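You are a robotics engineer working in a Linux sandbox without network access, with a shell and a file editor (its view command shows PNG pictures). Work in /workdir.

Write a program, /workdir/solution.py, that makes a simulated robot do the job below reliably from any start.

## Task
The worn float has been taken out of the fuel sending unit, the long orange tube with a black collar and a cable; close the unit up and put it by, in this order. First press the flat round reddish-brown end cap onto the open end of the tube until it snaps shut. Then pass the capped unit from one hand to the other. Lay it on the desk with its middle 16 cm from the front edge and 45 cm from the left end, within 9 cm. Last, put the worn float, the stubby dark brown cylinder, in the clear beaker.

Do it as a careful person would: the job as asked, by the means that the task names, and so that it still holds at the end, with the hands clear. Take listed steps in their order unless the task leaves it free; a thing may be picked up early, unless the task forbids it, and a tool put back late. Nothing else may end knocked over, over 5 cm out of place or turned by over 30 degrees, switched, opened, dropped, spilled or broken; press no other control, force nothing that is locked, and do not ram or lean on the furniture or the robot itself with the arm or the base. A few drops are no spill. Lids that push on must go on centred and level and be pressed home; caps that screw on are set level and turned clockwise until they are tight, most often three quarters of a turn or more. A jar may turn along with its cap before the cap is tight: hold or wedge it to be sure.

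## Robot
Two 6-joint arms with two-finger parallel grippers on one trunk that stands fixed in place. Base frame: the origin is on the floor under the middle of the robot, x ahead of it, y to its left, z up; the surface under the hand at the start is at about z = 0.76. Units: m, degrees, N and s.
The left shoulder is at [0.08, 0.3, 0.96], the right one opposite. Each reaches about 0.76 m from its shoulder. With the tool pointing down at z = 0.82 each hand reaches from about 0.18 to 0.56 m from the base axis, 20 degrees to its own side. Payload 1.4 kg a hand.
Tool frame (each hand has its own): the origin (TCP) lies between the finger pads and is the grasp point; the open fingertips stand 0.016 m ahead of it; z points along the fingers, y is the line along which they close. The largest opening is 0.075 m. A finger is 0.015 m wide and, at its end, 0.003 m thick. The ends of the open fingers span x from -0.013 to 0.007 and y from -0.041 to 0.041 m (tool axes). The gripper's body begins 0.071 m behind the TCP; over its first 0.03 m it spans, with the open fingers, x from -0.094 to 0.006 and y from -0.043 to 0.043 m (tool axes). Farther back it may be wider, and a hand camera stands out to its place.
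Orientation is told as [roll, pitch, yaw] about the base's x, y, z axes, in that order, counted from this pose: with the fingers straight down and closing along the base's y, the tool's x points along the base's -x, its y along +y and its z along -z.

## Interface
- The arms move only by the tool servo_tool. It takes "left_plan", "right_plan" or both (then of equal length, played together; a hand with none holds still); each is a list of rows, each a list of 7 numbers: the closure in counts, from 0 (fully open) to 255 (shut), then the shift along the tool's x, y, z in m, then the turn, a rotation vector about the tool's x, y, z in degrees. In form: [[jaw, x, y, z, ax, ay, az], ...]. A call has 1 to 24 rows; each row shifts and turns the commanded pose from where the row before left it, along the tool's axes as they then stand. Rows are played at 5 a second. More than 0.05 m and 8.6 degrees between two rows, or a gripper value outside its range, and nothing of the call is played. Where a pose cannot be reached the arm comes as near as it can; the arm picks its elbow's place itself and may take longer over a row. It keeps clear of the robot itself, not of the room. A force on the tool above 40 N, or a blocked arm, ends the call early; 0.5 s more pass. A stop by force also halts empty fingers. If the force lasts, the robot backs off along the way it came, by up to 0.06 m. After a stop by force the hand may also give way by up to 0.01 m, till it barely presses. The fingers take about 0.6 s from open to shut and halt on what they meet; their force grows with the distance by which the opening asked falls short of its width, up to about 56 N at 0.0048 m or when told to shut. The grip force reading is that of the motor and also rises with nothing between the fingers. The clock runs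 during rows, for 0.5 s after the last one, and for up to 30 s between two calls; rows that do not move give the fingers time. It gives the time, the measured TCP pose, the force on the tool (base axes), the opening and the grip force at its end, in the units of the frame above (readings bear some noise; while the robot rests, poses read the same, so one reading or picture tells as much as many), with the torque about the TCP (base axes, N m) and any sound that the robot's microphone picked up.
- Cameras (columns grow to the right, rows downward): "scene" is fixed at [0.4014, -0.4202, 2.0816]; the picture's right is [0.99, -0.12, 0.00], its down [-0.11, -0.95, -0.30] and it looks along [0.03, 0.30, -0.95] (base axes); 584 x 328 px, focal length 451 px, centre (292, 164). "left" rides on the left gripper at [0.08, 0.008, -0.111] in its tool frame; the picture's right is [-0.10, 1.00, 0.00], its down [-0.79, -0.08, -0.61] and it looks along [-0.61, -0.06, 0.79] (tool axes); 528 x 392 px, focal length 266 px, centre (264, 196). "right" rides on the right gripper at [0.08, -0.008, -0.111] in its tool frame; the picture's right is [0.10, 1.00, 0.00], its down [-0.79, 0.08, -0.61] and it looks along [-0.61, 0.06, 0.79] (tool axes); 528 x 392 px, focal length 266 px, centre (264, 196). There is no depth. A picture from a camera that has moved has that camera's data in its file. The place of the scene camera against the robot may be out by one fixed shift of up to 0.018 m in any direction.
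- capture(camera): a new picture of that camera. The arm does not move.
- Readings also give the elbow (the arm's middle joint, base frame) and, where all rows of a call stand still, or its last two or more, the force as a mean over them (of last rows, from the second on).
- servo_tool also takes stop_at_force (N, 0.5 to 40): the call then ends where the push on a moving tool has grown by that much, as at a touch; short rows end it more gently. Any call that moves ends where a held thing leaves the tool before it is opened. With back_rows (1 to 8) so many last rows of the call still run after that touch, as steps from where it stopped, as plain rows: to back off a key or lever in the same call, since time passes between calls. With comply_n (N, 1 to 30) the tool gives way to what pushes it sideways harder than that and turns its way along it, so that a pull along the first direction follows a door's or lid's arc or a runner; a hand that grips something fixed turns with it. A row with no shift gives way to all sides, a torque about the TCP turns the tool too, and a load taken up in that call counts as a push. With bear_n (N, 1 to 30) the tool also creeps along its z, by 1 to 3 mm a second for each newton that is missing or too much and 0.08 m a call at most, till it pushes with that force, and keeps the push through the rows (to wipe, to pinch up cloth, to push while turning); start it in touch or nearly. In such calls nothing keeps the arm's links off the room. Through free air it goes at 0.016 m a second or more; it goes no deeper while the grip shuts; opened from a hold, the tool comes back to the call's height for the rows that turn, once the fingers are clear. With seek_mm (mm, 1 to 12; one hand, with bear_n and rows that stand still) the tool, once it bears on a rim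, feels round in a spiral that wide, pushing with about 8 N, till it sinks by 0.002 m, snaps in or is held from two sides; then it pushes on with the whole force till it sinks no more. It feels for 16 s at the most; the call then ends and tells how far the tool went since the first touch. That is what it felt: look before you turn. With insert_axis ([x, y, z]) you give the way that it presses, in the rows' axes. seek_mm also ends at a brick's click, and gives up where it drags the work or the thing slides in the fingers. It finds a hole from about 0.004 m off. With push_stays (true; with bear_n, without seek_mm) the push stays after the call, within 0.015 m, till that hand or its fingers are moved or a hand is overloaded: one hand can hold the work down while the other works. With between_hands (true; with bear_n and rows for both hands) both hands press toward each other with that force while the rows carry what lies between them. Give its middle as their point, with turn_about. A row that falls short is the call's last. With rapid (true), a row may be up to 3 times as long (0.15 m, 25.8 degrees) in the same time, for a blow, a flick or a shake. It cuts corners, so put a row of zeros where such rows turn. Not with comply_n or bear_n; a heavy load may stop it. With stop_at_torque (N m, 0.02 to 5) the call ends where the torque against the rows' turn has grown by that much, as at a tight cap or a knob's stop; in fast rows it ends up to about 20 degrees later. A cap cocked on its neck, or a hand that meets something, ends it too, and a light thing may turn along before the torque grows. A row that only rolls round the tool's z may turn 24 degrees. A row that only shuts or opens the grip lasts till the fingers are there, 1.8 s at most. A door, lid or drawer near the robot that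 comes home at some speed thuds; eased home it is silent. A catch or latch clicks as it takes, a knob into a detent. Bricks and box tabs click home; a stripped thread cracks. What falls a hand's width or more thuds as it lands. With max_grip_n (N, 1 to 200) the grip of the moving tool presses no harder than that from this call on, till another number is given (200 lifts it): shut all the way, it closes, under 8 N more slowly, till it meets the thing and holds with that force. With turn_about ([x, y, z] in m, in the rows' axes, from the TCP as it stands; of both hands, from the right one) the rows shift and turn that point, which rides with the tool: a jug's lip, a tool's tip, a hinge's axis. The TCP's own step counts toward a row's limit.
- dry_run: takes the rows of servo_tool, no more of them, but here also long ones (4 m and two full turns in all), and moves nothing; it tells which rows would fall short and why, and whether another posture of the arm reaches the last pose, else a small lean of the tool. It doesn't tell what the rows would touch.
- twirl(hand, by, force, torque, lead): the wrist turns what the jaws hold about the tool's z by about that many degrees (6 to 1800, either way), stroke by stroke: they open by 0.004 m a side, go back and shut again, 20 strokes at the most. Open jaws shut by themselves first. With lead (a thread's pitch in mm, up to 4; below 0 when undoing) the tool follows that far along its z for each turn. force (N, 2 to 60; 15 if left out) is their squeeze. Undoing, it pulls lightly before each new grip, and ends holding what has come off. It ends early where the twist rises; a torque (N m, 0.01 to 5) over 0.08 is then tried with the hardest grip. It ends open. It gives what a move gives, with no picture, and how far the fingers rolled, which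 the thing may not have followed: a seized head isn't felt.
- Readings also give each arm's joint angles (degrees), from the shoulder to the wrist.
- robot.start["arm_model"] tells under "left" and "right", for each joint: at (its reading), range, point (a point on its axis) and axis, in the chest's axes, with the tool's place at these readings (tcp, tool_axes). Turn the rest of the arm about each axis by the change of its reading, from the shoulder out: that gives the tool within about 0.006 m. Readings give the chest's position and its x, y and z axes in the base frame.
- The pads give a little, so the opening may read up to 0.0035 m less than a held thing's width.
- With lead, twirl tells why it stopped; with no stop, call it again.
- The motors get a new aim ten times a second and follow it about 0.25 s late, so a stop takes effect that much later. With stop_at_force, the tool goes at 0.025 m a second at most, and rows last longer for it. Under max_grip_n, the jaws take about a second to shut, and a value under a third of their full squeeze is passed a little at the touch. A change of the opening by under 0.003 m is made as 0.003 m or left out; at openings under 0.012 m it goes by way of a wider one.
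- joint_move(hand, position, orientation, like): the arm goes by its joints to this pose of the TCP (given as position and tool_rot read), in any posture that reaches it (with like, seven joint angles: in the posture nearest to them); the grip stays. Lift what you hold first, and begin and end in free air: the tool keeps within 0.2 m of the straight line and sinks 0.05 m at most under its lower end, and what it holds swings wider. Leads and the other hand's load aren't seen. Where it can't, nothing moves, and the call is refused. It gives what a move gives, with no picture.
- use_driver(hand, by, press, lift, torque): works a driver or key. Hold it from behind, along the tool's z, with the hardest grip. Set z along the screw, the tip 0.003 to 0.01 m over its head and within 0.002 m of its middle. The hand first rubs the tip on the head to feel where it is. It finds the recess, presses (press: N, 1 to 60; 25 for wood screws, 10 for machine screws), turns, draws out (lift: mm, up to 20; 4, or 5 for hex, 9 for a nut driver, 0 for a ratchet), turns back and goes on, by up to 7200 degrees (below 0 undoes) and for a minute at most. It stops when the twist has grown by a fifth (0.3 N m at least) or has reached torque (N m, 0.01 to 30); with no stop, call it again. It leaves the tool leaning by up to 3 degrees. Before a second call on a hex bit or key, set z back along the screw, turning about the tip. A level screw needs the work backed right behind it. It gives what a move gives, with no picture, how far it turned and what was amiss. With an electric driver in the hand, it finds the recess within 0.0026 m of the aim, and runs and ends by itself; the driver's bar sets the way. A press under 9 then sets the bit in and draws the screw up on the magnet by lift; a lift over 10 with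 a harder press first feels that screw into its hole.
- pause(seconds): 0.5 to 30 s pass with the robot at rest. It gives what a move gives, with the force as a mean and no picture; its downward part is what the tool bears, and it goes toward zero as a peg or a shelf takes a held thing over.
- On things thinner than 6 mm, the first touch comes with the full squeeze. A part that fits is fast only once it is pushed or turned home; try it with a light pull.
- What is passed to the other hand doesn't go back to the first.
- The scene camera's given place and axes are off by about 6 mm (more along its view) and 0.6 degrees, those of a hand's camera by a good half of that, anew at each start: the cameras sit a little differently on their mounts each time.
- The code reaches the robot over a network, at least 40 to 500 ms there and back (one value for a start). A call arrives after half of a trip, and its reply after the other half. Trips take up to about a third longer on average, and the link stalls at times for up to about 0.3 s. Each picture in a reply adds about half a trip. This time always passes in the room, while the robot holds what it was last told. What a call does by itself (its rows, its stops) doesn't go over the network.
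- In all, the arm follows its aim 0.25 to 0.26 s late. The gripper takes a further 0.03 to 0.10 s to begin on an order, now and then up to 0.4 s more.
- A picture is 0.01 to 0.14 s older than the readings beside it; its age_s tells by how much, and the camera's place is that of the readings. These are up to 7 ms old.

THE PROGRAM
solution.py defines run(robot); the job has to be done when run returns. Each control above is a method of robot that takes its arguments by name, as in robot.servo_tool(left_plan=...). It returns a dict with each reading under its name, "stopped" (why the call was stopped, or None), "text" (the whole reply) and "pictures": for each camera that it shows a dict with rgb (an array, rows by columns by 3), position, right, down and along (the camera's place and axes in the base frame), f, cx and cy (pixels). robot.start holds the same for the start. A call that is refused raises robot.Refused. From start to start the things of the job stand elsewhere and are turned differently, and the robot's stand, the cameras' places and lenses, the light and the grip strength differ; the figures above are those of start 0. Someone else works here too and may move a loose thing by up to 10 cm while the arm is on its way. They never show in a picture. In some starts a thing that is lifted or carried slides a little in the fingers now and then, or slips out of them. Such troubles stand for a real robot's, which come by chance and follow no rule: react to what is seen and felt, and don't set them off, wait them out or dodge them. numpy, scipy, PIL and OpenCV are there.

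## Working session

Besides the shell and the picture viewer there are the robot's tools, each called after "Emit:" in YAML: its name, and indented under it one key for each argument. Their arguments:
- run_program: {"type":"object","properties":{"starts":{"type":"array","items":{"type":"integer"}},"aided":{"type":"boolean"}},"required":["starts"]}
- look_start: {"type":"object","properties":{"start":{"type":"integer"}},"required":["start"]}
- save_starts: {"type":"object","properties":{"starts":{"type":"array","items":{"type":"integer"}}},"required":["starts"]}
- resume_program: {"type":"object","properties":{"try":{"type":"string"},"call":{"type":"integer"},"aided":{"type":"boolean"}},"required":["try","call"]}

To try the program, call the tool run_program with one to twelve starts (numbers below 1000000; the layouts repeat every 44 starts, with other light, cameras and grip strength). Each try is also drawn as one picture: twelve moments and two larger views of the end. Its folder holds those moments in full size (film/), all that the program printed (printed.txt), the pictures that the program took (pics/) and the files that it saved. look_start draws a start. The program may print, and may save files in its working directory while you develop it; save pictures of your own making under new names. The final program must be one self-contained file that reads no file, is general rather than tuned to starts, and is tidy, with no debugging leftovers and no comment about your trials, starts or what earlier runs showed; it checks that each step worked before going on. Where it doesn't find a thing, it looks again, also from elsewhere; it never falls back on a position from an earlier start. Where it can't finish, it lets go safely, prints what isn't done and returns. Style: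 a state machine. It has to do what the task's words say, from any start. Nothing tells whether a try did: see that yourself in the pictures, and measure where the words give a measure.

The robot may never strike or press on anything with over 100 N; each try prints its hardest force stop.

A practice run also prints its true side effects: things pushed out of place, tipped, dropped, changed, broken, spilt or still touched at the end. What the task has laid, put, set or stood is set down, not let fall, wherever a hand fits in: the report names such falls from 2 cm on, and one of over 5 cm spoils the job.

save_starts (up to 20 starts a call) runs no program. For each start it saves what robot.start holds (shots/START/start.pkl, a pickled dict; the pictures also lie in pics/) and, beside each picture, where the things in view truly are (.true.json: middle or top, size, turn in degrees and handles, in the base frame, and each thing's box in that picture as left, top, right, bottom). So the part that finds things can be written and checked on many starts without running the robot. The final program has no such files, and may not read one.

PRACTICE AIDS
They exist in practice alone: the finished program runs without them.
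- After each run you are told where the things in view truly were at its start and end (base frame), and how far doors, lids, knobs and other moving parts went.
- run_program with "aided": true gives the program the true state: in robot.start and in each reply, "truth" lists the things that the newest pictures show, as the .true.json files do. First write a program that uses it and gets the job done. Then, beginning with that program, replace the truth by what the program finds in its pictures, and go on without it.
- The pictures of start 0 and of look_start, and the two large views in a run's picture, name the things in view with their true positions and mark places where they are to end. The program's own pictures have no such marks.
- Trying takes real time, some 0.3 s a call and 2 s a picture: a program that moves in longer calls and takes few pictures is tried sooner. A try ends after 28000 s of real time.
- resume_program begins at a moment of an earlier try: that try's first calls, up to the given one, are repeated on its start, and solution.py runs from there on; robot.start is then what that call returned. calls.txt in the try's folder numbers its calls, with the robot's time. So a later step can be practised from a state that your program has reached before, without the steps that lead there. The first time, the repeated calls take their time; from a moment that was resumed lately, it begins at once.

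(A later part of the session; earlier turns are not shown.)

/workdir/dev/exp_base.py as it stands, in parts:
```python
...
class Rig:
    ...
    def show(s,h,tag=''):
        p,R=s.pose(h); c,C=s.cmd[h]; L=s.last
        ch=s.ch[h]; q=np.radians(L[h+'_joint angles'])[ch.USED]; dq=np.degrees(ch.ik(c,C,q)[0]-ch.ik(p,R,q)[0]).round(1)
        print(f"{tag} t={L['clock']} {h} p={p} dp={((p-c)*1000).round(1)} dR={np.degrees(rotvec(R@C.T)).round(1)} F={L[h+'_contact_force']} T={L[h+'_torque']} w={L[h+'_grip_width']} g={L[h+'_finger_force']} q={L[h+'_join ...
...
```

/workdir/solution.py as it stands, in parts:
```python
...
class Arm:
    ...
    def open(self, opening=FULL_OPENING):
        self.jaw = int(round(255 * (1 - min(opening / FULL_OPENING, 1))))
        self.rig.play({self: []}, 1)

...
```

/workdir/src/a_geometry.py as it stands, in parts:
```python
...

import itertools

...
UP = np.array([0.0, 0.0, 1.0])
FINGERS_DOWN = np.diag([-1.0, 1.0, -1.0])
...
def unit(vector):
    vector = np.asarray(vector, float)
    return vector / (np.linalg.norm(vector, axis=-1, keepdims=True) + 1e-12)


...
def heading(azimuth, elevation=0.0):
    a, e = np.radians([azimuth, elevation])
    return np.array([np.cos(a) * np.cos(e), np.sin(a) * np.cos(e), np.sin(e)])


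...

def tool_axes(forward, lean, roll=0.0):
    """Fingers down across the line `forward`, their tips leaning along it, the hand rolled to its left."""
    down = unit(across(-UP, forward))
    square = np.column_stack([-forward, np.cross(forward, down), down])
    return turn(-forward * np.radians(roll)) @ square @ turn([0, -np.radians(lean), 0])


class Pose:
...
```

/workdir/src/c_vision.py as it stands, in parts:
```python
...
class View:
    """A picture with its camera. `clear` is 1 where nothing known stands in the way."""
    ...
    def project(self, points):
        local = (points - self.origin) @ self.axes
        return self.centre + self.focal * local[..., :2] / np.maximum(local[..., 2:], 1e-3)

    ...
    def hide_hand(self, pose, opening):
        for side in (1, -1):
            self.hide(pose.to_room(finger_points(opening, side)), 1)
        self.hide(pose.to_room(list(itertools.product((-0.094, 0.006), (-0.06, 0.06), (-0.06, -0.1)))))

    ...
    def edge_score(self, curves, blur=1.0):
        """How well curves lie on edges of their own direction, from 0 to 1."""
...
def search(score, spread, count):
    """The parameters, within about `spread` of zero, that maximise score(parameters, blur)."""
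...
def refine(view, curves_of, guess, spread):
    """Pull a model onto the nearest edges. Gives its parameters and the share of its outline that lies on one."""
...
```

```bash
cd /workdir && cat src/c_vision.py src/x_collect.py src/y_debug.py && cat dev/vis.py
```

```text
# ---------------------------------------------------------------- pictures

def sample(image, pixels):
    """Bilinear samples of an image at pixels of any array shape."""
    flat = pixels.reshape(-1, 2).astype(np.float32) - 0.5
    count = len(flat)
    flat = np.concatenate([flat, np.zeros((-count % 1024, 2), np.float32)]).reshape(-1, 1024, 2)
    values = cv2.remap(image, flat, None, cv2.INTER_LINEAR, borderMode=cv2.BORDER_REPLICATE)
    return values.reshape((-1,) + image.shape[2:])[:count].reshape(pixels.shape[:-1] + image.shape[2:])


class View:
    """A picture with its camera. `clear` is 1 where nothing known stands in the way."""

    def __init__(self, picture):
        self.rgb = np.asarray(picture["rgb"], np.float32)
        self.origin = np.array(picture["position"], float)
        self.axes = np.column_stack([picture["right"], picture["down"], picture["along"]])
        self.focal = float(picture["f"])
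        self.centre = np.array([picture["cx"], picture["cy"]], float)
        self.clear = np.zeros(self.rgb.shape[:2], np.float32)
        self.clear[3:-3, 3:-3] = 1
        red, green, blue = np.log(cv2.GaussianBlur(self.rgb, (0, 0), 0.7) + 8).transpose(2, 0, 1)
        self.tone = np.dstack([(red + green + blue) / 3, red - green, green - blue])
        self.tensors = {}

    def project(self, points):
        local = (points - self.origin) @ self.axes
        return self.centre + self.focal * local[..., :2] / np.maximum(local[..., 2:], 1e-3)

    def hide(self, points, margin=2):
        """Mark what lies behind the convex body with these corners as not seen."""
        hull = cv2.convexHull(np.clip(self.project(points), -2000, 2000).astype(np.int32))
        cv2.fillConvexPoly(self.clear, hull, 0)
        cv2.polylines(self.clear, [hull], True, 0, 2 * margin)
        self.tensors = {}

    def hide_hand(self, pose, opening):
        for side in (1, -1):
            self.hide(pose.to_room(finger_points(opening, side)), 1)
        self.hide(pose.to_room(list(itertools.product((-0.094, 0.006), (-0.06, 0.06), (-0.06, -0.1)))))

    def curve(self, points, tangents):
        """Pixels and their normals for points on a curve in the room."""
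        pixels = self.project(points)
        along = unit(self.project(points + 1e-4 * tangents) - pixels)
        return pixels, along[..., ::-1] * [1, -1]

    def edge_score(self, curves, blur=1.0):
        """How well curves lie on edges of their own direction, from 0 to 1."""
        if blur not in self.tensors:
            smooth = cv2.GaussianBlur(self.tone * np.float32([1, 2, 1.5]), (0, 0), blur)
            gx, gy = (cv2.Sobel(smooth, -1, *order, scale=np.hypot(blur, 1) / 8) for order in ((1, 0), (0, 1)))
            self.tensors[blur] = np.dstack([(gx * gx).sum(2), (gx * gy).sum(2), (gy * gy).sum(2), self.clear])
        pixels, normals = self.curve(*curves)
        xx, xy, yy, clear = np.moveaxis(sample(self.tensors[blur], pixels), -1, 0)
        nx, ny = normals[..., 0], normals[..., 1]
        square = np.maximum(xx * nx * nx + 2 * xy * nx * ny + yy * ny * ny, 0)
        edge = np.maximum(np.sqrt(square) - np.sqrt(np.maximum(xx + yy - square, 0)), 0)
        return (clear * edge / (edge + 0.06) + 0.15 * (1 - clear)).mean(-1)


def search(score, spread, count):
    """The parameters, within about `spread` of zero, that maximise score(parameters, blur)."""
    random = np.random.default_rng(0)
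    spread = np.asarray(spread, float)

    def merit(trials, blur):
        flat = trials.reshape(-1, len(spread))
        values = np.concatenate([score(flat[i:i + 300] * spread, blur) for i in range(0, len(flat), 300)])
        return values.reshape(trials.shape[:-1]) - 0.003 * (trials ** 2).sum(-1)

    seeds = random.normal(size=(count, len(spread)))
    seeds[0] = 0
    values = merit(seeds, 1.5)
    for stage, share in enumerate((1, 0.7, 0.5, 0.35, 0.25, 0.15, 0.1, 0.06, 0.03, 0.03)):
        keep = int(share * count / 120) + 1
        moves = random.normal(size=(keep, (count // 10 + 40) // keep, len(spread)))
        moves *= 0.3 * 0.85 ** stage * np.exp(random.uniform(-1.8, 0.8, moves.shape))
        moves[:, 0] = 0
        trials = seeds[np.argsort(-values)[:keep], None] + moves
        values = merit(trials, 1.5 if stage < 3 else 1.0)
        seeds, values = trials[np.arange(keep), values.argmax(1)], values.max(1)
    return seeds[values.argmax()] * spread


def refine(view, curves_of, guess, spread):
    """Pull a model onto the nearest edges. Gives its parameters and the share of its outline that lies on one."""
    params, spread = np.array(guess, float), np.asarray(spread, float)
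    offsets = np.arange(-4, 4.01, 0.25)
    nudges = np.diag(spread * 1e-3)
    for reach in (2.0, 1.5, 1.2, 1.0):
        pixels, normals = view.curve(*curves_of(params))
        sideways = normals[:, None, None, ::-1] * [1, -1] * np.array([-1.0, 0, 1])[:, None]
        profile = sample(view.rgb, pixels[:, None, None] + offsets[:, None, None] * normals[:, None, None] + sideways)
        slope = ndimage.gaussian_filter1d(profile.mean(2), 2.6, axis=1, order=1, mode="nearest") * 4
        slope = np.linalg.norm(slope - 0.5 * slope.mean(-1, keepdims=True), axis=-1)
        before, here, after = slope[:, :-2], slope[:, 1:-1], slope[:, 2:]
        merit = here * (here >= before) * (here > after) * np.exp(-0.5 * (offsets[1:-1] / reach) ** 2)
        pick = (np.arange(len(pixels)), merit.argmax(1))
        gap = offsets[1:-1][pick[1]] + 0.125 * np.clip(
            (after - before)[pick] / np.maximum((2 * here - before - after)[pick], 1e-6), -1, 1)
        clear = sample(view.clear, pixels) > 0.99
        trust = clear * (merit[pick] > 0) * here[pick] ** 2 / (here[pick] ** 2 + 3.0 ** 2)
        jacobian = ((view.project(curves_of(params + nudges)[0]) - pixels) * normals).sum(-1).T * 1e3
        step = np.zeros(len(params))
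        for _ in range(5):
            miss = gap - jacobian @ step
            weight = trust / (1 + (miss / (0.6 * reach)) ** 2) ** 2
            step = np.linalg.solve(jacobian.T * weight @ jacobian + 0.5 * np.eye(len(params)),
                                   jacobian.T @ (weight * gap) - 0.5 * params / spread)
        params += step * spread
    return params, ((np.abs(miss) < 0.8) & (trust > 0.25)).sum() / max(clear.sum(), 0.3 * len(clear))


def measure_mount(view, pose, opening):
    """By how much a hand's camera is off its given place, told from where it sees the fingertips."""
    edges = (((0.006, 0.0028, -0.001), (0.006, 0.0078, -0.026), 16), ((0.006, 0.0008, 0), (0.006, 0.0016, 0), 3),
             ((0.005, 0, 0), (-0.006, 0, 0), 6), ((-0.006, 0, 0), (-0.03, 0, -0.027), 14))
    points, tangents = [], []
    for side, (first, last, count) in itertools.product((1, -1), edges):
        line = pose.to_room((np.linspace(first, last, count) + [0, opening / 2, FINGERTIP_Z]) * [1, side, 1])
        points += list(line)
        tangents += [unit(line[-1] - line[0])] * count

    def curves_of(shift):
        return np.array(points) + shift[..., None, :] @ pose.axes.T, np.array(tangents)

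    spread = [0.003] * 3
    shift = search(lambda trials, blur: view.edge_score(curves_of(trials), blur), spread, 2000)
    return refine(view, curves_of, shift, spread)


def run(robot):
    rig=Rig(robot); L,R=rig.left,rig.right
    plans={}
    for arm,s in((L,1),(R,-1)):
        park=Pose(arm.shoulder*[1,1,0]+0.28*heading(55*s)+0.96*UP,tool_axes(heading(55*s),0))
        plans[arm]=[r for g in(arm.pose.shifted(0.07*UP),park) for r in arm.rows_to(g,arm.count_to(g,1))]
    rig.play(plans)
    TAG[0]='park'; T=truth(robot.start); T.update(truth(robot.capture(camera='scene'))); L.look()
    for name,z in(('lab beaker',0.855),('old sender float',0.79),('sender end cap',0.77)):
        if name not in T: continue
        for up,back in((0.17,0.05),(0.10,0.0)):
            p=np.array(T[name]['centre'][:2]+[z]); f=heading(R.outward(p))
            if z>0.8: up-=0.06
            R.move(Pose(p+up*UP-back*f,tool_axes(f,20)),rest=1); TAG[0]=f'{name} {back}'; T.update(truth(robot.capture(camera='right')))
        R.move(R.aim.shifted(0.05*UP))
    R.move(Pose([0.33,-0.25,0.97],tool_axes(heading(10),10))); TAG[0]='scan'; R.look()
    t=T['fuel sending unit']; f=heading(T['desk front']['yaw']+86,3); p=np.array(t['centre'])+0.03*f
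    for up,back in((0.15,0.06),(0.06,0)):
        L.move(Pose(p+up*UP-back*f,tool_axes(f,10)),rest=1); TAG[0]=f'tube {back}'; L.look()
    TAG[0]='end'; rig.look()


import pickle
np.set_printoptions(precision=4,suppress=True,linewidth=200)
LOG=[]; NOTES=[]; TAG=['']; RIG=[]
def note(*a): NOTES.append(f'[{len(LOG)-1}] '+' '.join(str(x.round(4) if isinstance(x,np.ndarray) else round(x,4) if isinstance(x,float) else x) for x in a))
def truth(o):
    t=o.get('truth') or []; t=t['things'] if isinstance(t,dict) else t
    return {x['name']:x for x in t}
class Spy:
    def __init__(s,r): s.r=r; s.start=r.start; s.Refused=r.Refused; LOG.append(('start',{},r.start,''))
    def __getattr__(s,n):
        def f(**k):
            o=getattr(s.r,n)(**k); LOG.append((n,k,o,TAG[0]))
            x=[l for l in o['text'].splitlines() if not l.startswith(('left_','right_','chest','clock','left joints','right joints','taken'))]
            if x: note('TEXT',x)
            return o
        return f
_run=run
def run(robot):
    try: _run(Spy(robot))
    finally: pickle.dump(LOG,open('log.pkl','wb')); open('notes.txt','w').write('\n'.join(NOTES)+'\n')
import cv2
from scipy import ndimage


def norm_rows(v):
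    return v / (np.linalg.norm(v, axis=-1, keepdims=True) + 1e-12)


def sample(image, px):
    """Bilinear samples of an image at pixels of any array shape."""
    flat = px.reshape(-1, 2).astype(np.float32) - 0.5
    count = len(flat)
    flat = np.concatenate([flat, np.zeros((-count % 1024, 2), np.float32)]).reshape(-1, 1024, 2)
    out = cv2.remap(image, flat, None, cv2.INTER_LINEAR, borderMode=cv2.BORDER_REPLICATE)
    return out.reshape((-1,) + image.shape[2:])[:count].reshape(px.shape[:-1] + image.shape[2:])


class View:
    """A picture with its camera."""

    def __init__(self, picture):
        self.rgb = np.asarray(picture["rgb"], np.float32)
        self.origin = np.array(picture["position"], float)
        self.axes = np.column_stack([picture["right"], picture["down"], picture["along"]])
        self.f = float(picture["f"])
        self.centre = np.array([picture["cx"], picture["cy"]], float)
        self.free = np.zeros(self.rgb.shape[:2], np.float32)
        self.free[3:-3, 3:-3] = 1
        red, green, blue = np.log(cv2.GaussianBlur(self.rgb, (0, 0), 0.7) + 8).transpose(2, 0, 1)
        self.tone = np.dstack([(red + green + blue) / 3, 2 * (red - green), 1.5 * (green - blue)])
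        self.tensors = {}

    def project(self, points):
        local = (points - self.origin) @ self.axes
        return self.centre + self.f * local[..., :2] / np.maximum(local[..., 2:], 1e-3)

    def rays(self, px):
        px = np.asarray(px, float)
        return norm_rows(np.concatenate([(px - self.centre) / self.f, np.ones_like(px[..., :1])], -1) @ self.axes.T)

    def on_level(self, px, z):
        rays = self.rays(px)
        return self.origin + rays * (z - self.origin[2]) / np.minimum(rays[..., 2:], -1e-3)

    def curve(self, points, tangents):
        px = self.project(points)
        along = norm_rows(self.project(points + 1e-4 * tangents) - px)
        return px, np.stack([along[..., 1], -along[..., 0]], -1)

    def edge_strength(self, px, normals, blur):
        if blur not in self.tensors:
            smooth = cv2.GaussianBlur(self.tone, (0, 0), blur)
            gx, gy = (cv2.Sobel(smooth, -1, *d, scale=np.hypot(blur, 1) / 8) for d in ((1, 0), (0, 1)))
            self.tensors[blur] = np.dstack([(gx * gx).sum(2), (gx * gy).sum(2), (gy * gy).sum(2), self.free])
        xx, xy, yy, free = np.moveaxis(sample(self.tensors[blur], px), -1, 0)
        nx, ny = normals[..., 0], normals[..., 1]
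        across = np.maximum(xx * nx * nx + 2 * xy * nx * ny + yy * ny * ny, 0)
        edge = np.maximum(np.sqrt(across) - np.sqrt(np.maximum(xx + yy - across, 0)), 0)
        return edge / (edge + 0.08), free


class Cylinder:
    """Outline of a cylinder, placed by the middle of its visible end face and its axis into the body."""

    def __init__(self, radius, length, flare=0.0, rings=(), far_end=True, side_points=6):
        self.radius, self.length, self.flare, self.rings = radius, length, flare, rings
        self.far_end, self.side_points = far_end, side_points

    def outline(self, eye, face, axis):
        face, axis = face[..., None, :], axis[..., None, :]
        offset = eye - face
        depth = (offset * axis).sum(-1, keepdims=True)
        offset = offset - axis * depth
        distance = np.linalg.norm(offset, axis=-1, keepdims=True) + 1e-9
        e1 = offset / distance
        e2 = np.cross(axis, e1)
        limb = np.arccos(np.clip((self.radius + self.flare * depth) / distance, -0.999, 0.999))
        parts = []

        def arc(middle, radius, angle):
            parts.append((middle + radius * (np.cos(angle) * e1 + np.sin(angle) * e2),
                          np.cos(angle) * e2 - np.sin(angle) * e1))

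        arc(face, self.radius, np.linspace(0, 2 * np.pi, 48, endpoint=False)[:, None])
        steps = (np.arange(self.side_points)[:, None] + 0.5) / self.side_points * self.length
        for sign in (1, -1):
            outward = np.cos(limb) * e1 + sign * np.sin(limb) * e2
            line = face + self.radius * outward + steps * (axis + self.flare * outward)
            parts.append((line, np.broadcast_to(-sign * (axis + self.flare * outward), line.shape)))
        if self.far_end:
            arc(face + self.length * axis, self.radius + self.flare * self.length,
                limb * np.linspace(-0.97, 0.97, 30)[:, None])
        for radius, height, count in self.rings:
            arc(face - height * axis, radius, np.linspace(0, 2 * np.pi, count, endpoint=False)[:, None])
        return tuple(np.concatenate(part, -2) for part in zip(*parts))


def outline_score(view, curves, blur):
    edge, free = view.edge_strength(*view.curve(*curves), blur)
    return (edge * free + 0.2 * (1 - free)).mean(-1)


def search(score, spread, count=8000):
    """The parameters, within about `spread` of zero, that maximise score(parameters, blur)."""
    rng = np.random.default_rng(0)
    spread = np.asarray(spread, float)

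    def merit(trials, blur):
        flat = trials.reshape(-1, len(spread))
        values = np.concatenate([score(flat[i:i + 500] * spread, blur) for i in range(0, len(flat), 500)])
        return values.reshape(trials.shape[:-1]) - 0.003 * (trials ** 2).sum(-1)

    seeds = rng.normal(size=(count, len(spread)))
    seeds[0] = 0
    values = merit(seeds, 1.5)
    step = 0.3
    for keep, blur in ((60, 1.5), (40, 1.5), (30, 1.5), (20, 1), (15, 1), (10, 1), (6, 1), (4, 1), (2, 1), (2, 1)):
        seeds = seeds[np.argsort(-values)[:keep]]
        moves = rng.normal(size=(keep, 900 // keep, len(spread)))
        moves *= step * np.exp(rng.uniform(-1.8, 0.8, moves.shape))
        moves[:, 0] = 0
        trials = seeds[:, None] + moves
        values = merit(trials, blur)
        seeds, values = trials[np.arange(keep), values.argmax(1)], values.max(1)
        step *= 0.85
    return seeds[values.argmax()] * spread


def refine(view, curves_of, guess, spread):
    """Pull a model onto the nearest edges. Gives its parameters and the share of its outline that lies on one."""
    params, spread = np.array(guess, float), np.asarray(spread, float)
    offsets = np.arange(-4, 4.01, 0.25)
    nudges = np.diag(spread * 1e-3)
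    for reach in (2.0, 1.5, 1.2, 1.0):
        px, normals = view.curve(*curves_of(params))
        sideways = normals[:, None, None, ::-1] * [1, -1] * np.array([-1.0, 0, 1])[:, None]
        profile = sample(view.rgb, px[:, None, None] + offsets[:, None, None] * normals[:, None, None] + sideways)
        slope = ndimage.gaussian_filter1d(profile.mean(2), 2.6, axis=1, order=1, mode="nearest") * 4
        slope = np.linalg.norm(slope - 0.5 * slope.mean(-1, keepdims=True), axis=-1)
        left, mid, right = slope[:, :-2], slope[:, 1:-1], slope[:, 2:]
        merit = mid * (mid >= left) * (mid > right) * np.exp(-0.5 * (offsets[1:-1] / reach) ** 2)
        pick = (np.arange(len(px)), merit.argmax(1))
        gap = offsets[1:-1][pick[1]] + 0.125 * np.clip(
            (right - left)[pick] / np.maximum((2 * mid - left - right)[pick], 1e-6), -1, 1)
        free = sample(view.free, px) > 0.99
        trust = free * (merit[pick] > 0) * mid[pick] ** 2 / (mid[pick] ** 2 + 3.0 ** 2)
        jacobian = ((view.project(curves_of(params + nudges)[0]) - px) * normals).sum(-1).T * 1e3
        step = np.zeros(len(params))
        for _ in range(5):
            miss = gap - jacobian @ step
            weight = trust / (1 + (miss / (0.6 * reach)) ** 2) ** 2
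            step = np.linalg.solve(jacobian.T * weight @ jacobian + 0.5 * np.eye(len(params)),
                                   jacobian.T @ (weight * gap) - 0.5 * params / spread)
        params += step * spread
    return params, float(((np.abs(miss) < 0.8) & (trust > 0.25)).sum() / max(free.sum(), 0.3 * len(free)))


def fit_cylinder(view, shape, face, axis, shift, lean):
    """Find a cylinder within about `shift` (m) and `lean` (degrees) of a guess: face, axis, support."""
    e1 = unit(np.cross(axis, np.eye(3)[np.argmin(np.abs(axis))]))
    across = np.array([e1, np.cross(axis, e1)])
    spread = np.r_[np.ones(3) * shift, np.radians([lean, lean])]

    def placed(params):
        return face + params[..., :3], norm_rows(axis + params[..., 3:] @ across)

    def curves_of(params):
        return shape.outline(view.origin, *placed(params))

    params = search(lambda trials, blur: outline_score(view, curves_of(trials), blur), spread)
    params, support = refine(view, curves_of, params, spread)
    return (*placed(params), support)
```

```bash
cd /workdir && cat dev/common.py dev/mont.py dev/crop.py; cat dev/e11.py; ls runs/021_start21 runs/021_start21/pics; cat runs/021_start21/notes.txt | head -30; head -40 runs/021_start21/calls.txt; cat runs/021_start21/printed.txt | tail -20
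```

```text
import pickle,time,glob,json
np.set_printoptions(precision=1,suppress=True,linewidth=200)
def caps(run,cam=None):
    L=pickle.load(open(glob.glob(f'/workdir/runs/{run:03d}_*/log.pkl')[0],'rb')); last={}; out=[]
    for n,k,o in L:
        last.update(o)
        if n=='capture' and cam in(None,k['camera']): out.append((o['pictures'][k['camera']],dict(last)))
    return out
def draw(v,curves,box=(180,0,350,220),k=3,gamma=0.6):
    im=cv2.resize(((v.rgb[box[1]:box[3],box[0]:box[2],::-1]/255)**gamma*255).astype(np.uint8),None,fx=k,fy=k,interpolation=cv2.INTER_CUBIC)
    for P,col in zip(curves,[(0,255,0),(255,255,0),(255,0,255),(0,255,255),(255,255,255)]*9):
        for p in (v.project(np.array(P).reshape(-1,3))-box[:2])*k:
            if np.abs(p).max()<1e5: cv2.circle(im,(int(p[0]),int(p[1])),1,col,-1)
    return im
def sheet(tiles,cols,name='m'):
    h=max(t.shape[0] for t in tiles);w=max(t.shape[1] for t in tiles)
    W=np.zeros((h*((len(tiles)+cols-1)//cols),w*cols,3),np.uint8)
    for i,t in enumerate(tiles): W[i//cols*h:i//cols*h+t.shape[0],i%cols*w:i%cols*w+t.shape[1]]=t
    cv2.imwrite(f'/workdir/v/{name}.png',W)
import sys,glob
from PIL import Image,ImageDraw
out=sys.argv[1]; cols=int(sys.argv[2]); fs=sys.argv[3:]
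rows=(len(fs)+cols-1)//cols
ims=[Image.open(f).convert('RGB') for f in fs]
w=max(i.width for i in ims);h=max(i.height for i in ims)
W=Image.new('RGB',(w*cols,h*rows))
for i,(f,im) in enumerate(zip(fs,ims)):
    ImageDraw.Draw(im).text((3,3),'/'.join(f.split('/')[-3:]),fill=(0,255,0))
    W.paste(im,((i%cols)*w,(i//cols)*h))
W.save(out)
import sys,cv2,numpy as np
out,cols,x0,y0,x1,y1,k=sys.argv[1],*map(int,sys.argv[2:7]),float(sys.argv[7])
T=[]
for f in sys.argv[8:]:
    im=cv2.imread(f)[y0:y1,x0:x1]; im=cv2.resize(((im/255)**0.65*255).astype(np.uint8),None,fx=k,fy=k,interpolation=cv2.INTER_CUBIC)
    cv2.putText(im,f.split('/')[-3][-8:]+'/'+f.split('/')[-1][:5],(2,12),0,0.4,(0,255,0)); T.append(im)
h=max(t.shape[0] for t in T);w=max(t.shape[1] for t in T);W=np.zeros((h*((len(T)+cols-1)//cols),w*cols,3),np.uint8)
for i,t in enumerate(T): W[i//cols*h:i//cols*h+t.shape[0],i%cols*w:i%cols*w+t.shape[1]]=t
cv2.imwrite(out,W)
def main(robot):
    g=Rig(robot); replay(g); show=g.show; g.show=lambda *a,**k:None
    v=View(g.cap('right')['pictures']['right']); r=v.rays([268,116])
    ct,at=np.array([-.01,0,.014]),unit([.38,.0,.92]); e,ea=v.origin+r*0.174/(r@v.axes[:,2]),-direction(60,33)
    def look(k=1):
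        nonlocal ct,at,e,ea
        v=View(g.cap('right')['pictures']['right']); p,R=g.pose('right')
        c,ca,s=fit_cylinder(v,CAP,p+R@ct,R@at,0.001*k,1*k); e,ea,s2=fit_cylinder(v,TUBE,e,ea,0.002*k,2*k)
        ct,at=R.T@(c-p),R.T@ca; F=frame(ca,R[:,0]); rim=c+ca*0.0098
        print('LOOK',(ct*1e3).round(1),np.degrees(np.arcsin(at[:2])).round(1),round(s,2),'off',(F.T@(e-rim)*1e3).round(1),np.degrees(F.T@ea)[:2].round(1),round(s2,2))
        return p,R,rim,ca
    for gap in(0.025,0.012,0.002):
        p,R,rim,ca=look(); Q=turn_to(ca,ea)
        settle(g,'right',e-ea*gap-Q@(rim-p),Q@R,tol=0.001,n=8)
    p,R,rim,ca=look()
    base={h:g.ch[h].ik(*g.cmd[h],joints(g,h))[0] for h in g.cmd}; ref={h:g.pose(h) for h in g.cmd}
    give={h:g.ch[h].fk(joints(g,h),True)[2][:3].T@ea*s/STIFF for h,s in(('left',-1),('right',1))}
    for F in(3,6,9,12,15,18,21,24):
        o=both(g,{h:g.ch[h].fk(base[h]+give[h]*(F)) for h in g.cmd},4,2)
        Fr=frame(ea,[0,0,-1])
        print(F,notes(o),*[f"{h[0]} d{(Fr.T@(g.pose(h)[0]-ref[h][0])*1e3).round()} f{(Fr.T@force(g,h)[:3]).round(1)}" for h in g.cmd]); g.cap('right')
        if 'heard' in o['text'] or o['stopped']: break
    say(g)
runs/021_start21:
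calls.txt
film
film.png
log.pkl
notes.txt
pics
printed.txt
solution.py

runs/021_start21/pics:
000_left.json
000_left.png
000_right.json
000_right.png
000_scene.json
000_scene.png
002_scene.json
002_scene.png
003_left.json
003_left.png
005_right.json
005_right.png
007_right.json
007_right.png
010_right.json
010_right.png
013_right.json
013_right.png
016_right.json
016_right.png
018_right.json
018_right.png
021_right.json
021_right.png
024_left.json
024_left.png
026_left.json
026_left.png
027_scene.json
027_scene.png
[1] TEXT ["left hand out of reach, approached as far as the arm can: row 1 (row 1: the arm would meet the robot's body; short by 0.026 m and 4.0 degrees)", "right hand out of reach, approached as far as the arm can: row 1 (row 1: the arm would meet the robot's body; short by 0.036 m and 1.0 degrees)"]
[4] TEXT ["right hand out of reach, approached as far as the arm can: row 1 (row 1: the arm would meet the robot's body; short by 0.036 m and 6.0 degrees)"]
[6] TEXT ["right hand out of reach, approached as far as the arm can: row 1 (row 1: the arm would meet the robot's body; short by 0.036 m and 7.0 degrees)"]
[8] TEXT ["right hand out of reach, approached as far as the arm can: row 1 (row 1: the arm would meet the robot's body; short by 0.028 m and 3.0 degrees)"]
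[9] TEXT ["right hand out of reach, approached as far as the arm can: row 1 (row 1: the arm would meet the robot's body; short by 0.035 m and 7.0 degrees)"]
[11] TEXT ["right hand out of reach, approached as far as the arm can: row 1 (row 1: the arm would meet the robot's body; short by 0.039 m and 7.0 degrees)"]
[13] TEXT ["right hand out of reach, approached as far as the arm can: row 1 (row 1: the arm would meet the robot's body; short by 0.027 m and 3.0 degrees)"]
[14] TEXT ["right hand out of reach, approached as far as the arm can: row 1 (row 1: the arm would meet the robot's body; short by 0.036 m and 7.0 degrees)"]
[16] TEXT ["right hand out of reach, approached as far as the arm can: row 1 (row 1: the arm would meet the robot's body; short by 0.038 m and 8.0 degrees)"]
[18] TEXT ["right hand out of reach, approached as far as the arm can: row 1 (row 1: the arm would meet the robot's body; short by 0.028 m and 3.0 degrees)"]
[19] TEXT ["right hand out of reach, approached as far as the arm can: row 1 (row 1: the arm would meet the robot's body; short by 0.029 m and 6.0 degrees)"]
[21] TEXT ["left hand out of reach, approached as far as the arm can: row 1 (row 1: the arm would meet the robot's body; short by 0.009 m and 5.0 degrees)"]
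[23] TEXT ["left hand out of reach, approached as far as the arm can: row 1 (row 1: the arm would meet the robot's body; short by 0.009 m and 5.0 degrees)"]
1 0.8 s servo_tool
2 0.9 s capture
3 1.1 s capture
4 2.0 s servo_tool
5 2.1 s capture
6 3.0 s servo_tool
7 3.1 s capture
8 4.0 s servo_tool
9 4.9 s servo_tool
10 5.0 s capture
11 6.0 s servo_tool
12 6.1 s capture
13 7.0 s servo_tool
14 7.8 s servo_tool
15 7.9 s capture
16 8.8 s servo_tool
17 8.9 s capture
18 9.8 s servo_tool
19 10.7 s servo_tool
20 10.8 s capture
21 11.7 s servo_tool
22 11.8 s capture
23 12.7 s servo_tool
24 12.8 s capture
25 13.0 s capture
```

```bash
cd /workdir && python3 -c "
import pickle,numpy as np
L=pickle.load(open('runs/021_start21/log.pkl','rb'))
print(L[0][2]['text'])
print(L[1][2]['text'])
print(np.round(L[1][1]['left_plan'][:3],3),np.round(L[1][1]['right_plan'][:3],3))
print(L[-3][2]['text'])
"; cat runs/004_start21/printed.txt | head -30; cat runs/004_start21/solution.py | head -30
```

```text
clock: 0.0
left_position: [0.2402, 0.3121, 0.8729]
left_tool_rot: [11.9, -37.5, -19.0]
left_contact_force: [-1.6, 1.0, -0.6]
left_torque: [0.01, 0.0, -0.02]
left_grip_width: 0.075
left_finger_force: 0.1
left_joint angles: [-0.3, -51.9, 0.0, 164.0, 28.8, 89.9, -15.2]
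left_elbow: [-0.128, 0.299, 1.1229]
right_position: [0.2409, -0.3126, 0.8739]
right_tool_rot: [-12.4, -37.5, 19.8]
right_contact_force: [-0.5, -1.1, 0.0]
right_torque: [-0.02, 0.03, 0.01]
right_grip_width: 0.075
right_finger_force: 0.1
right_joint angles: [-0.3, -51.9, 0.0, 163.9, 28.9, 89.8, -15.9]
right_elbow: [-0.1281, -0.299, 1.1229]
chest position: [-0.0007, -0.0019, 0.9601]
chest axes: [[1.0, 0.0, 0.0011], [0.0, 1.0, 0.002], [-0.0011, -0.002, 1.0]]
clock: 0.8
left_position: [0.2403, 0.3124, 0.8732]
left_tool_rot: [11.9, -37.6, -18.9]
left_contact_force: [-2.2, 0.6, -1.7]
left_torque: [0.0, 0.01, 0.0]
left_grip_width: 0.075
left_finger_force: 0.1
left_joint angles: [-0.4, -52.0, 0.0, 164.0, 28.8, 89.9, -15.2]
left_elbow: [-0.1278, 0.2991, 1.1219]
left hand out of reach, approached as far as the arm can: row 1 (row 1: the arm would meet the robot's body; short by 0.026 m and 4.0 degrees)
right_position: [0.241, -0.3128, 0.8742]
right_tool_rot: [-12.4, -37.6, 19.8]
right_contact_force: [-2.1, -0.3, -1.2]
right_torque: [0.0, -0.01, 0.02]
right_grip_width: 0.075
right_finger_force: 0.0
right_joint angles: [-0.4, -52.0, 0.0, 163.8, 28.9, 89.8, -15.9]
right_elbow: [-0.1281, -0.299, 1.1229]
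right hand out of reach, approached as far as the arm can: row 1 (row 1: the arm would meet the robot's body; short by 0.036 m and 1.0 degrees)
left joints allow a turn about the tool's z of: [70.0, 0.0]
right joints allow a turn about the tool's z of: [0.0, -70.0]
chest position: [-0.0007, -0.0019, 0.9601]
chest axes: [[1.0, 0.0, 0.0011], [0.0, 1.0, 0.0021], [-0.0011, -0.0021, 1.0]]
[[ 0.000e+00 -1.700e-02  5.000e-03 -2.000e-02  1.109e+00  3.526e+00
  -2.020e-01]
 [ 0.000e+00 -1.000e-02  3.000e-03 -1.700e-02 -1.109e+00 -3.526e+00
   2.020e-01]
 [ 0.000e+00 -1.400e-02  4.000e-03 -1.800e-02 -0.000e+00 -0.000e+00
   0.000e+00]] [[ 0.000e+00 -2.200e-02 -6.000e-03 -2.800e-02 -2.320e-01  7.070e-01
   4.300e-02]
 [ 0.000e+00 -2.000e-02 -6.000e-03 -2.700e-02  2.320e-01 -7.070e-01
  -4.300e-02]
 [ 0.000e+00  5.000e-03 -1.700e-02 -2.000e-03  1.169e+00  3.274e+00
   5.638e+00]]
clock: 12.7
left_position: [0.2403, 0.3124, 0.8732]
left_tool_rot: [11.9, -37.6, -18.9]
left_contact_force: [0.3, 0.5, -1.2]
left_torque: [-0.01, 0.0, 0.04]
left_grip_width: 0.075
left_finger_force: 0.1
left_joint angles: [-0.4, -52.0, 0.0, 164.0, 28.8, 89.9, -15.2]
left_elbow: [-0.1278, 0.2991, 1.1219]
left hand out of reach, approached as far as the arm can: row 1 (row 1: the arm would meet the robot's body; short by 0.009 m and 5.0 degrees)
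right_position: [0.241, -0.3128, 0.8742]
right_tool_rot: [-12.4, -37.6, 19.8]
right_contact_force: [-1.0, -0.6, -0.9]
right_torque: [-0.01, -0.03, 0.02]
right_grip_width: 0.075
right_finger_force: 0.0
right_joint angles: [-0.4, -52.0, 0.0, 163.8, 28.9, 89.8, -15.9]
right_elbow: [-0.1281, -0.299, 1.1229]
left joints allow a turn about the tool's z of: [70.0, 0.0]
chest position: [-0.0007, -0.0018, 0.9601]
chest axes: [[1.0, 0.0, 0.0011], [0.0, 1.0, 0.002], [-0.0011, -0.002, 1.0]]cat: runs/004_start21/printed.txt: No such file or directory
cat: runs/004_start21/solution.py: No such file or directory
```

View /workdir/runs/021_start21/film.png

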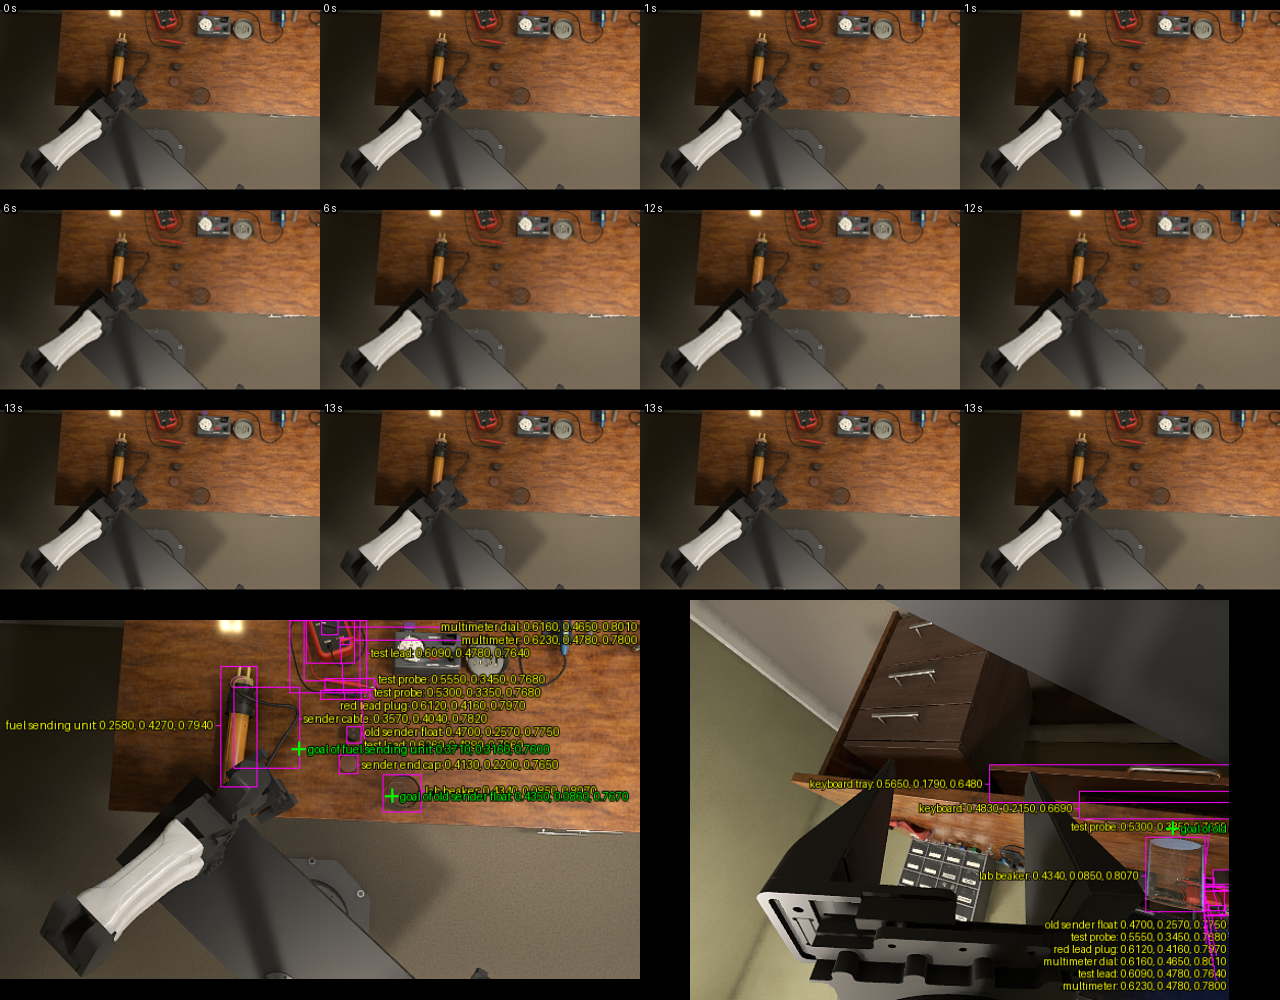

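```bash
cd /workdir && python3 - <<'E'
import pickle,cv2,numpy as np
for s in (1,29):
    L=pickle.load(open(f'runs/021_start{s}/log.pkl','rb'))
    T=[]
    for n,k,o,t in L:
        if n=='capture':
            im=o['pictures'][k['camera']]['rgb'][:,:,::-1].copy(); im=cv2.resize(im,(396,int(396*im.shape[0]/im.shape[1])),interpolation=cv2.INTER_AREA); cv2.putText(im,t,(2,12),0,0.45,(0,255,0)); T.append(im)
    h=max(t.shape[0] for t in T);w=396;W=np.zeros((h*3,w*4,3),np.uint8)
    for i,t in enumerate(T): W[i//4*h:i//4*h+t.shape[0],i%4*w:i%4*w+w]=t
    cv2.imwrite(f'v/m{s}.png',W)
E
cat runs/021_start*/notes.txt | grep -v "robot's body" | head
```

```text
(no output)
```

View /workdir/v/m1.png

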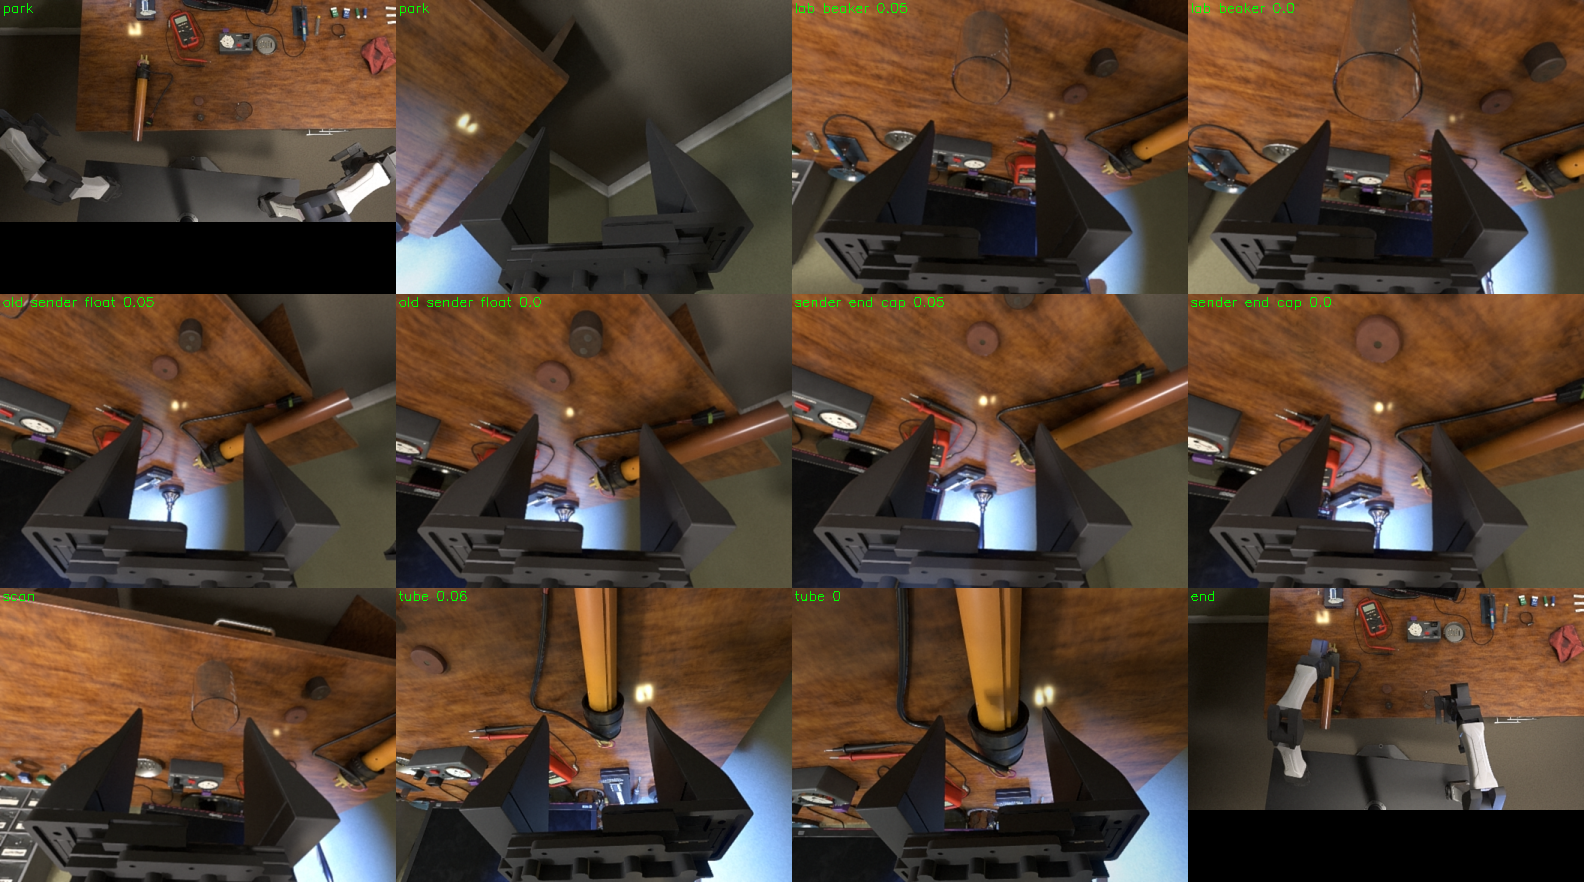

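```bash
cd /workdir && python3 - <<'E'
s=open('src/c_vision.py').read()
s=s.replace('''    def hide(self, points, margin=2):''','''    def tone_at(self, points):
        """Log brightness, redness and yellowness where points of the room show."""
        return sample(self.tone, self.project(points))

    def sees(self, points):
        return sample(self.clear, self.project(points)) > 0.99

    def hide(self, points, margin=2):''')
s=s.replace('''def measure_mount(''','''class Cylinder:
    """Outline of a cylinder, placed by the middle of its visible end face and its axis into the body."""

    def __init__(self, radius, length, flare=0.0, rings=(), far_end=True, side_points=6):
        self.radius, self.length, self.flare, self.rings = radius, length, flare, rings
        self.far_end, self.side_points = far_end, side_points

    def outline(self, eye, face, axis):
        """Points and tangents of the edges that show from `eye`."""
        face, axis = face[..., None, :], axis[..., None, :]
        depth = ((eye - face) * axis).sum(-1, keepdims=True)
        offset = eye - face - axis * depth
        distance = np.linalg.norm(offset, axis=-1, keepdims=True) + 1e-9
        near = offset / distance
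        side = np.cross(axis, near)
        limb = np.arccos(np.clip((self.radius + self.flare * depth) / distance, -0.999, 0.999))
        parts = []

        def arc(middle, radius, angles):
            cos, sin = np.cos(angles), np.sin(angles)
            parts.append((middle + radius * (cos * near + sin * side), cos * side - sin * near))

        for radius, height, count in ((self.radius, 0, 48), *self.rings):
            arc(face - height * axis, radius, np.linspace(0, 2 * np.pi, count, endpoint=False)[:, None])
        steps = (np.arange(self.side_points)[:, None] + 0.5) / self.side_points * self.length
        for sign in (1, -1):
            outward = np.cos(limb) * near + sign * np.sin(limb) * side
            line = face + self.radius * outward + steps * (axis + self.flare * outward)
            parts.append((line, np.broadcast_to(axis + self.flare * outward, line.shape)))
        if self.far_end:
            arc(face + self.length * axis, self.radius + self.flare * self.length,
                limb * np.linspace(-0.97, 0.97, 30)[:, None])
        return tuple(np.concatenate(part, -2) for part in zip(*parts))

    def fit(self, view, face, axis, shift, depth, lean, count=5000):
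        """Find it within about `shift` across the view, `depth` along it and `lean` degrees of a guess."""
        ways = basis(unit(face - view.origin))
        spread = np.r_[shift, shift, depth, np.radians([lean, lean])]

        def placed(params):
            return face + params[..., :3] @ ways, unit(axis + params[..., 3:] @ basis(axis)[:2])

        def curves_of(params):
            return self.outline(view.origin, *placed(params))

        params = search(lambda trials, blur: view.edge_score(curves_of(trials), blur), spread, count)
        params, support = refine(view, curves_of, params, spread)
        return Sighting(*placed(params), support)


def measure_mount(''')
s=s.replace('''def sample(''','''Sighting = collections.namedtuple("Sighting", "face axis support")


def sample(''',1)
open('src/c_vision.py','w').write(s)
s=open('src/a_geometry.py').read()
s=s.replace('import itertools','import collections\nimport itertools')
s=s.replace('''def tool_axes(''','''def basis(axis):
    """Two directions square to an axis, and the axis, as rows."""
    first = unit(np.cross(axis, np.eye(3)[np.argmin(np.abs(axis))]))
    return np.array([first, np.cross(axis, first), axis])


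def circle(middle, radius, axis=UP, count=16):
    angles = np.linspace(0, 2 * np.pi, count, endpoint=False)
    return np.asarray(middle)[..., None, :] + radius * np.c_[np.cos(angles), np.sin(angles)] @ basis(axis)[:2]


def tool_axes(''')
open('src/a_geometry.py','w').write(s)
E
cat > dev/lib.py <<'E'
import os
for _f in ('a_geometry','b_robot','c_vision','d_finders'):
    if os.path.exists(f'/workdir/src/{_f}.py'): exec(compile(open(f'/workdir/src/{_f}.py').read(),_f,'exec'))
exec(open('/workdir/dev/common.py').read())
np.set_printoptions(precision=3,suppress=True,linewidth=200)
def truth(o):
    t=o.get('truth') or []; t=t['things'] if isinstance(t,dict) else t
    return {x['name']:x for x in t}
def pose_of(o,side):
    return Pose(o[side+'_position'],Rotation.from_euler('xyz',o[side+'_tool_rot'],degrees=True).as_matrix()@FINGERS_DOWN)
def shot(s):
    o=pickle.load(open(f'/workdir/shots/{s}/start.pkl','rb')); T={}
    for f in glob.glob(f'/workdir/shots/{s}/pics/*.true.json')+glob.glob(f'/workdir/shots/{s}/*.true.json'): T.update(truth({'truth':json.load(open(f))}))
    return o,T
def views(path):
    L=pickle.load(open(glob.glob(f'/workdir/runs/{path}/log.pkl')[0],'rb')); last={}; T={}
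    for i,(n,k,o,t) in enumerate(L):
        last.update(o); T.update(truth(o))
        if n=='capture':
            c=k['camera']; v=View(o['pictures'][c]); v.tag=t; v.cam=c; v.T=dict(T); v.call=i; v.reading=dict(last); v.picture=o['pictures'][c]
            if c!='scene': v.pose=pose_of(last,c); v.opening=last[c+'_grip_width']; v.hide_hand(v.pose,v.opening)
            yield v
E
cat > dev/t5.py <<'E'
exec(open('/workdir/dev/lib.py').read())
o,T=shot(0)
for k in ('sender end cap','old sender float','lab beaker','fuel sending unit','desk front'): print(T[k])
print(list(T))
def stats(v,T):
    d=T['desk front']; g=np.array(d['centre'])+np.stack(np.meshgrid(np.linspace(-.7,.3,80),np.linspace(-.12,.12,20)),-1).reshape(-1,2)@np.array([heading(d['yaw']),heading(d['yaw']+90)]); g[:,2]=.76
    g=g[v.sees(g)]; w=np.median(v.tone_at(g),0); out={'wood':w}
    for k,r in(('sender end cap',.013),('old sender float',.009)):
        if k not in T: continue
        p=np.array(T[k]['centre'])+[0,0,T[k]['size'][2]/2]
        if v.sees(p): out[k]=np.r_[np.median(v.tone_at(circle(p,r)),0)-w, np.median(v.tone_at(circle(p,r)),0)-np.median(v.tone_at(circle(p,.04,count=32)),0)]
    return out
for s in (1,5,13,17,29,33,37):
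    for v in views(f'021_start{s}'):
        if v.cam=='left' or v.tag=='end' or v.tag.endswith('0.0'): continue
        x=stats(v,v.T); print(s,v.cam[0],*[np.round(y,2) for y in x.values()])
E
python3 dev/t5.py
```

```text
{'name': 'sender end cap', 'centre': [0.467, -0.067, 0.765], 'size': [0.045, 0.045, 0.01], 'yaw': -97.0, 'tilt': 0, 'foot_top_z': [0.76, 0.77]}
{'name': 'old sender float', 'centre': [0.344, -0.159, 0.775], 'size': [0.032, 0.032, 0.03], 'yaw': 79.0, 'tilt': 0, 'foot_top_z': [0.76, 0.79]}
{'name': 'lab beaker', 'centre': [0.477, -0.319, 0.807], 'size': [0.075, 0.071, 0.095], 'yaw': -64.0, 'tilt': 0, 'foot_top_z': [0.76, 0.855]}
{'name': 'fuel sending unit', 'centre': [0.51, 0.187, 0.794], 'size': [0.077, 0.069, 0.383], 'yaw': -166.0, 'tilt': 93, 'foot_top_z': [0.744, 0.844], 'box': [87, 15, 205, 320]}
{'name': 'desk front', 'top': [0.438, -0.315, 0.76], 'size': [1.5, 0.24], 'yaw': -97.0}
['fuel sending unit', 'desk front', 'old sender float', 'lab beaker', 'sender connector', 'connector latch', 'sender end cap', 'sender cable', 'fuse holder cap', 'tester switch', 'fuel gauge tester', 'fuse dish', 'smoked five amp fuse', 'test probe', 'tester battery']Traceback (most recent call last):
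  File "/workdir/dev/t5.py", line 16, in <module>
    x=stats(v,v.T); print(s,v.cam[0],*[np.round(y,2) for y in x.values()])
  File "/workdir/dev/t5.py", line 6, in stats
    d=T['desk front']; g=np.array(d['centre'])+np.stack(np.meshgrid(np.linspace(-.7,.3,80),np.linspace(-.12,.12,20)),-1).reshape(-1,2)@np.array([heading(d['yaw']),heading(d['yaw']+90)]); g[:,2]=.76
                                  ~^^^^^^^^^^
KeyError: 'centre'
```

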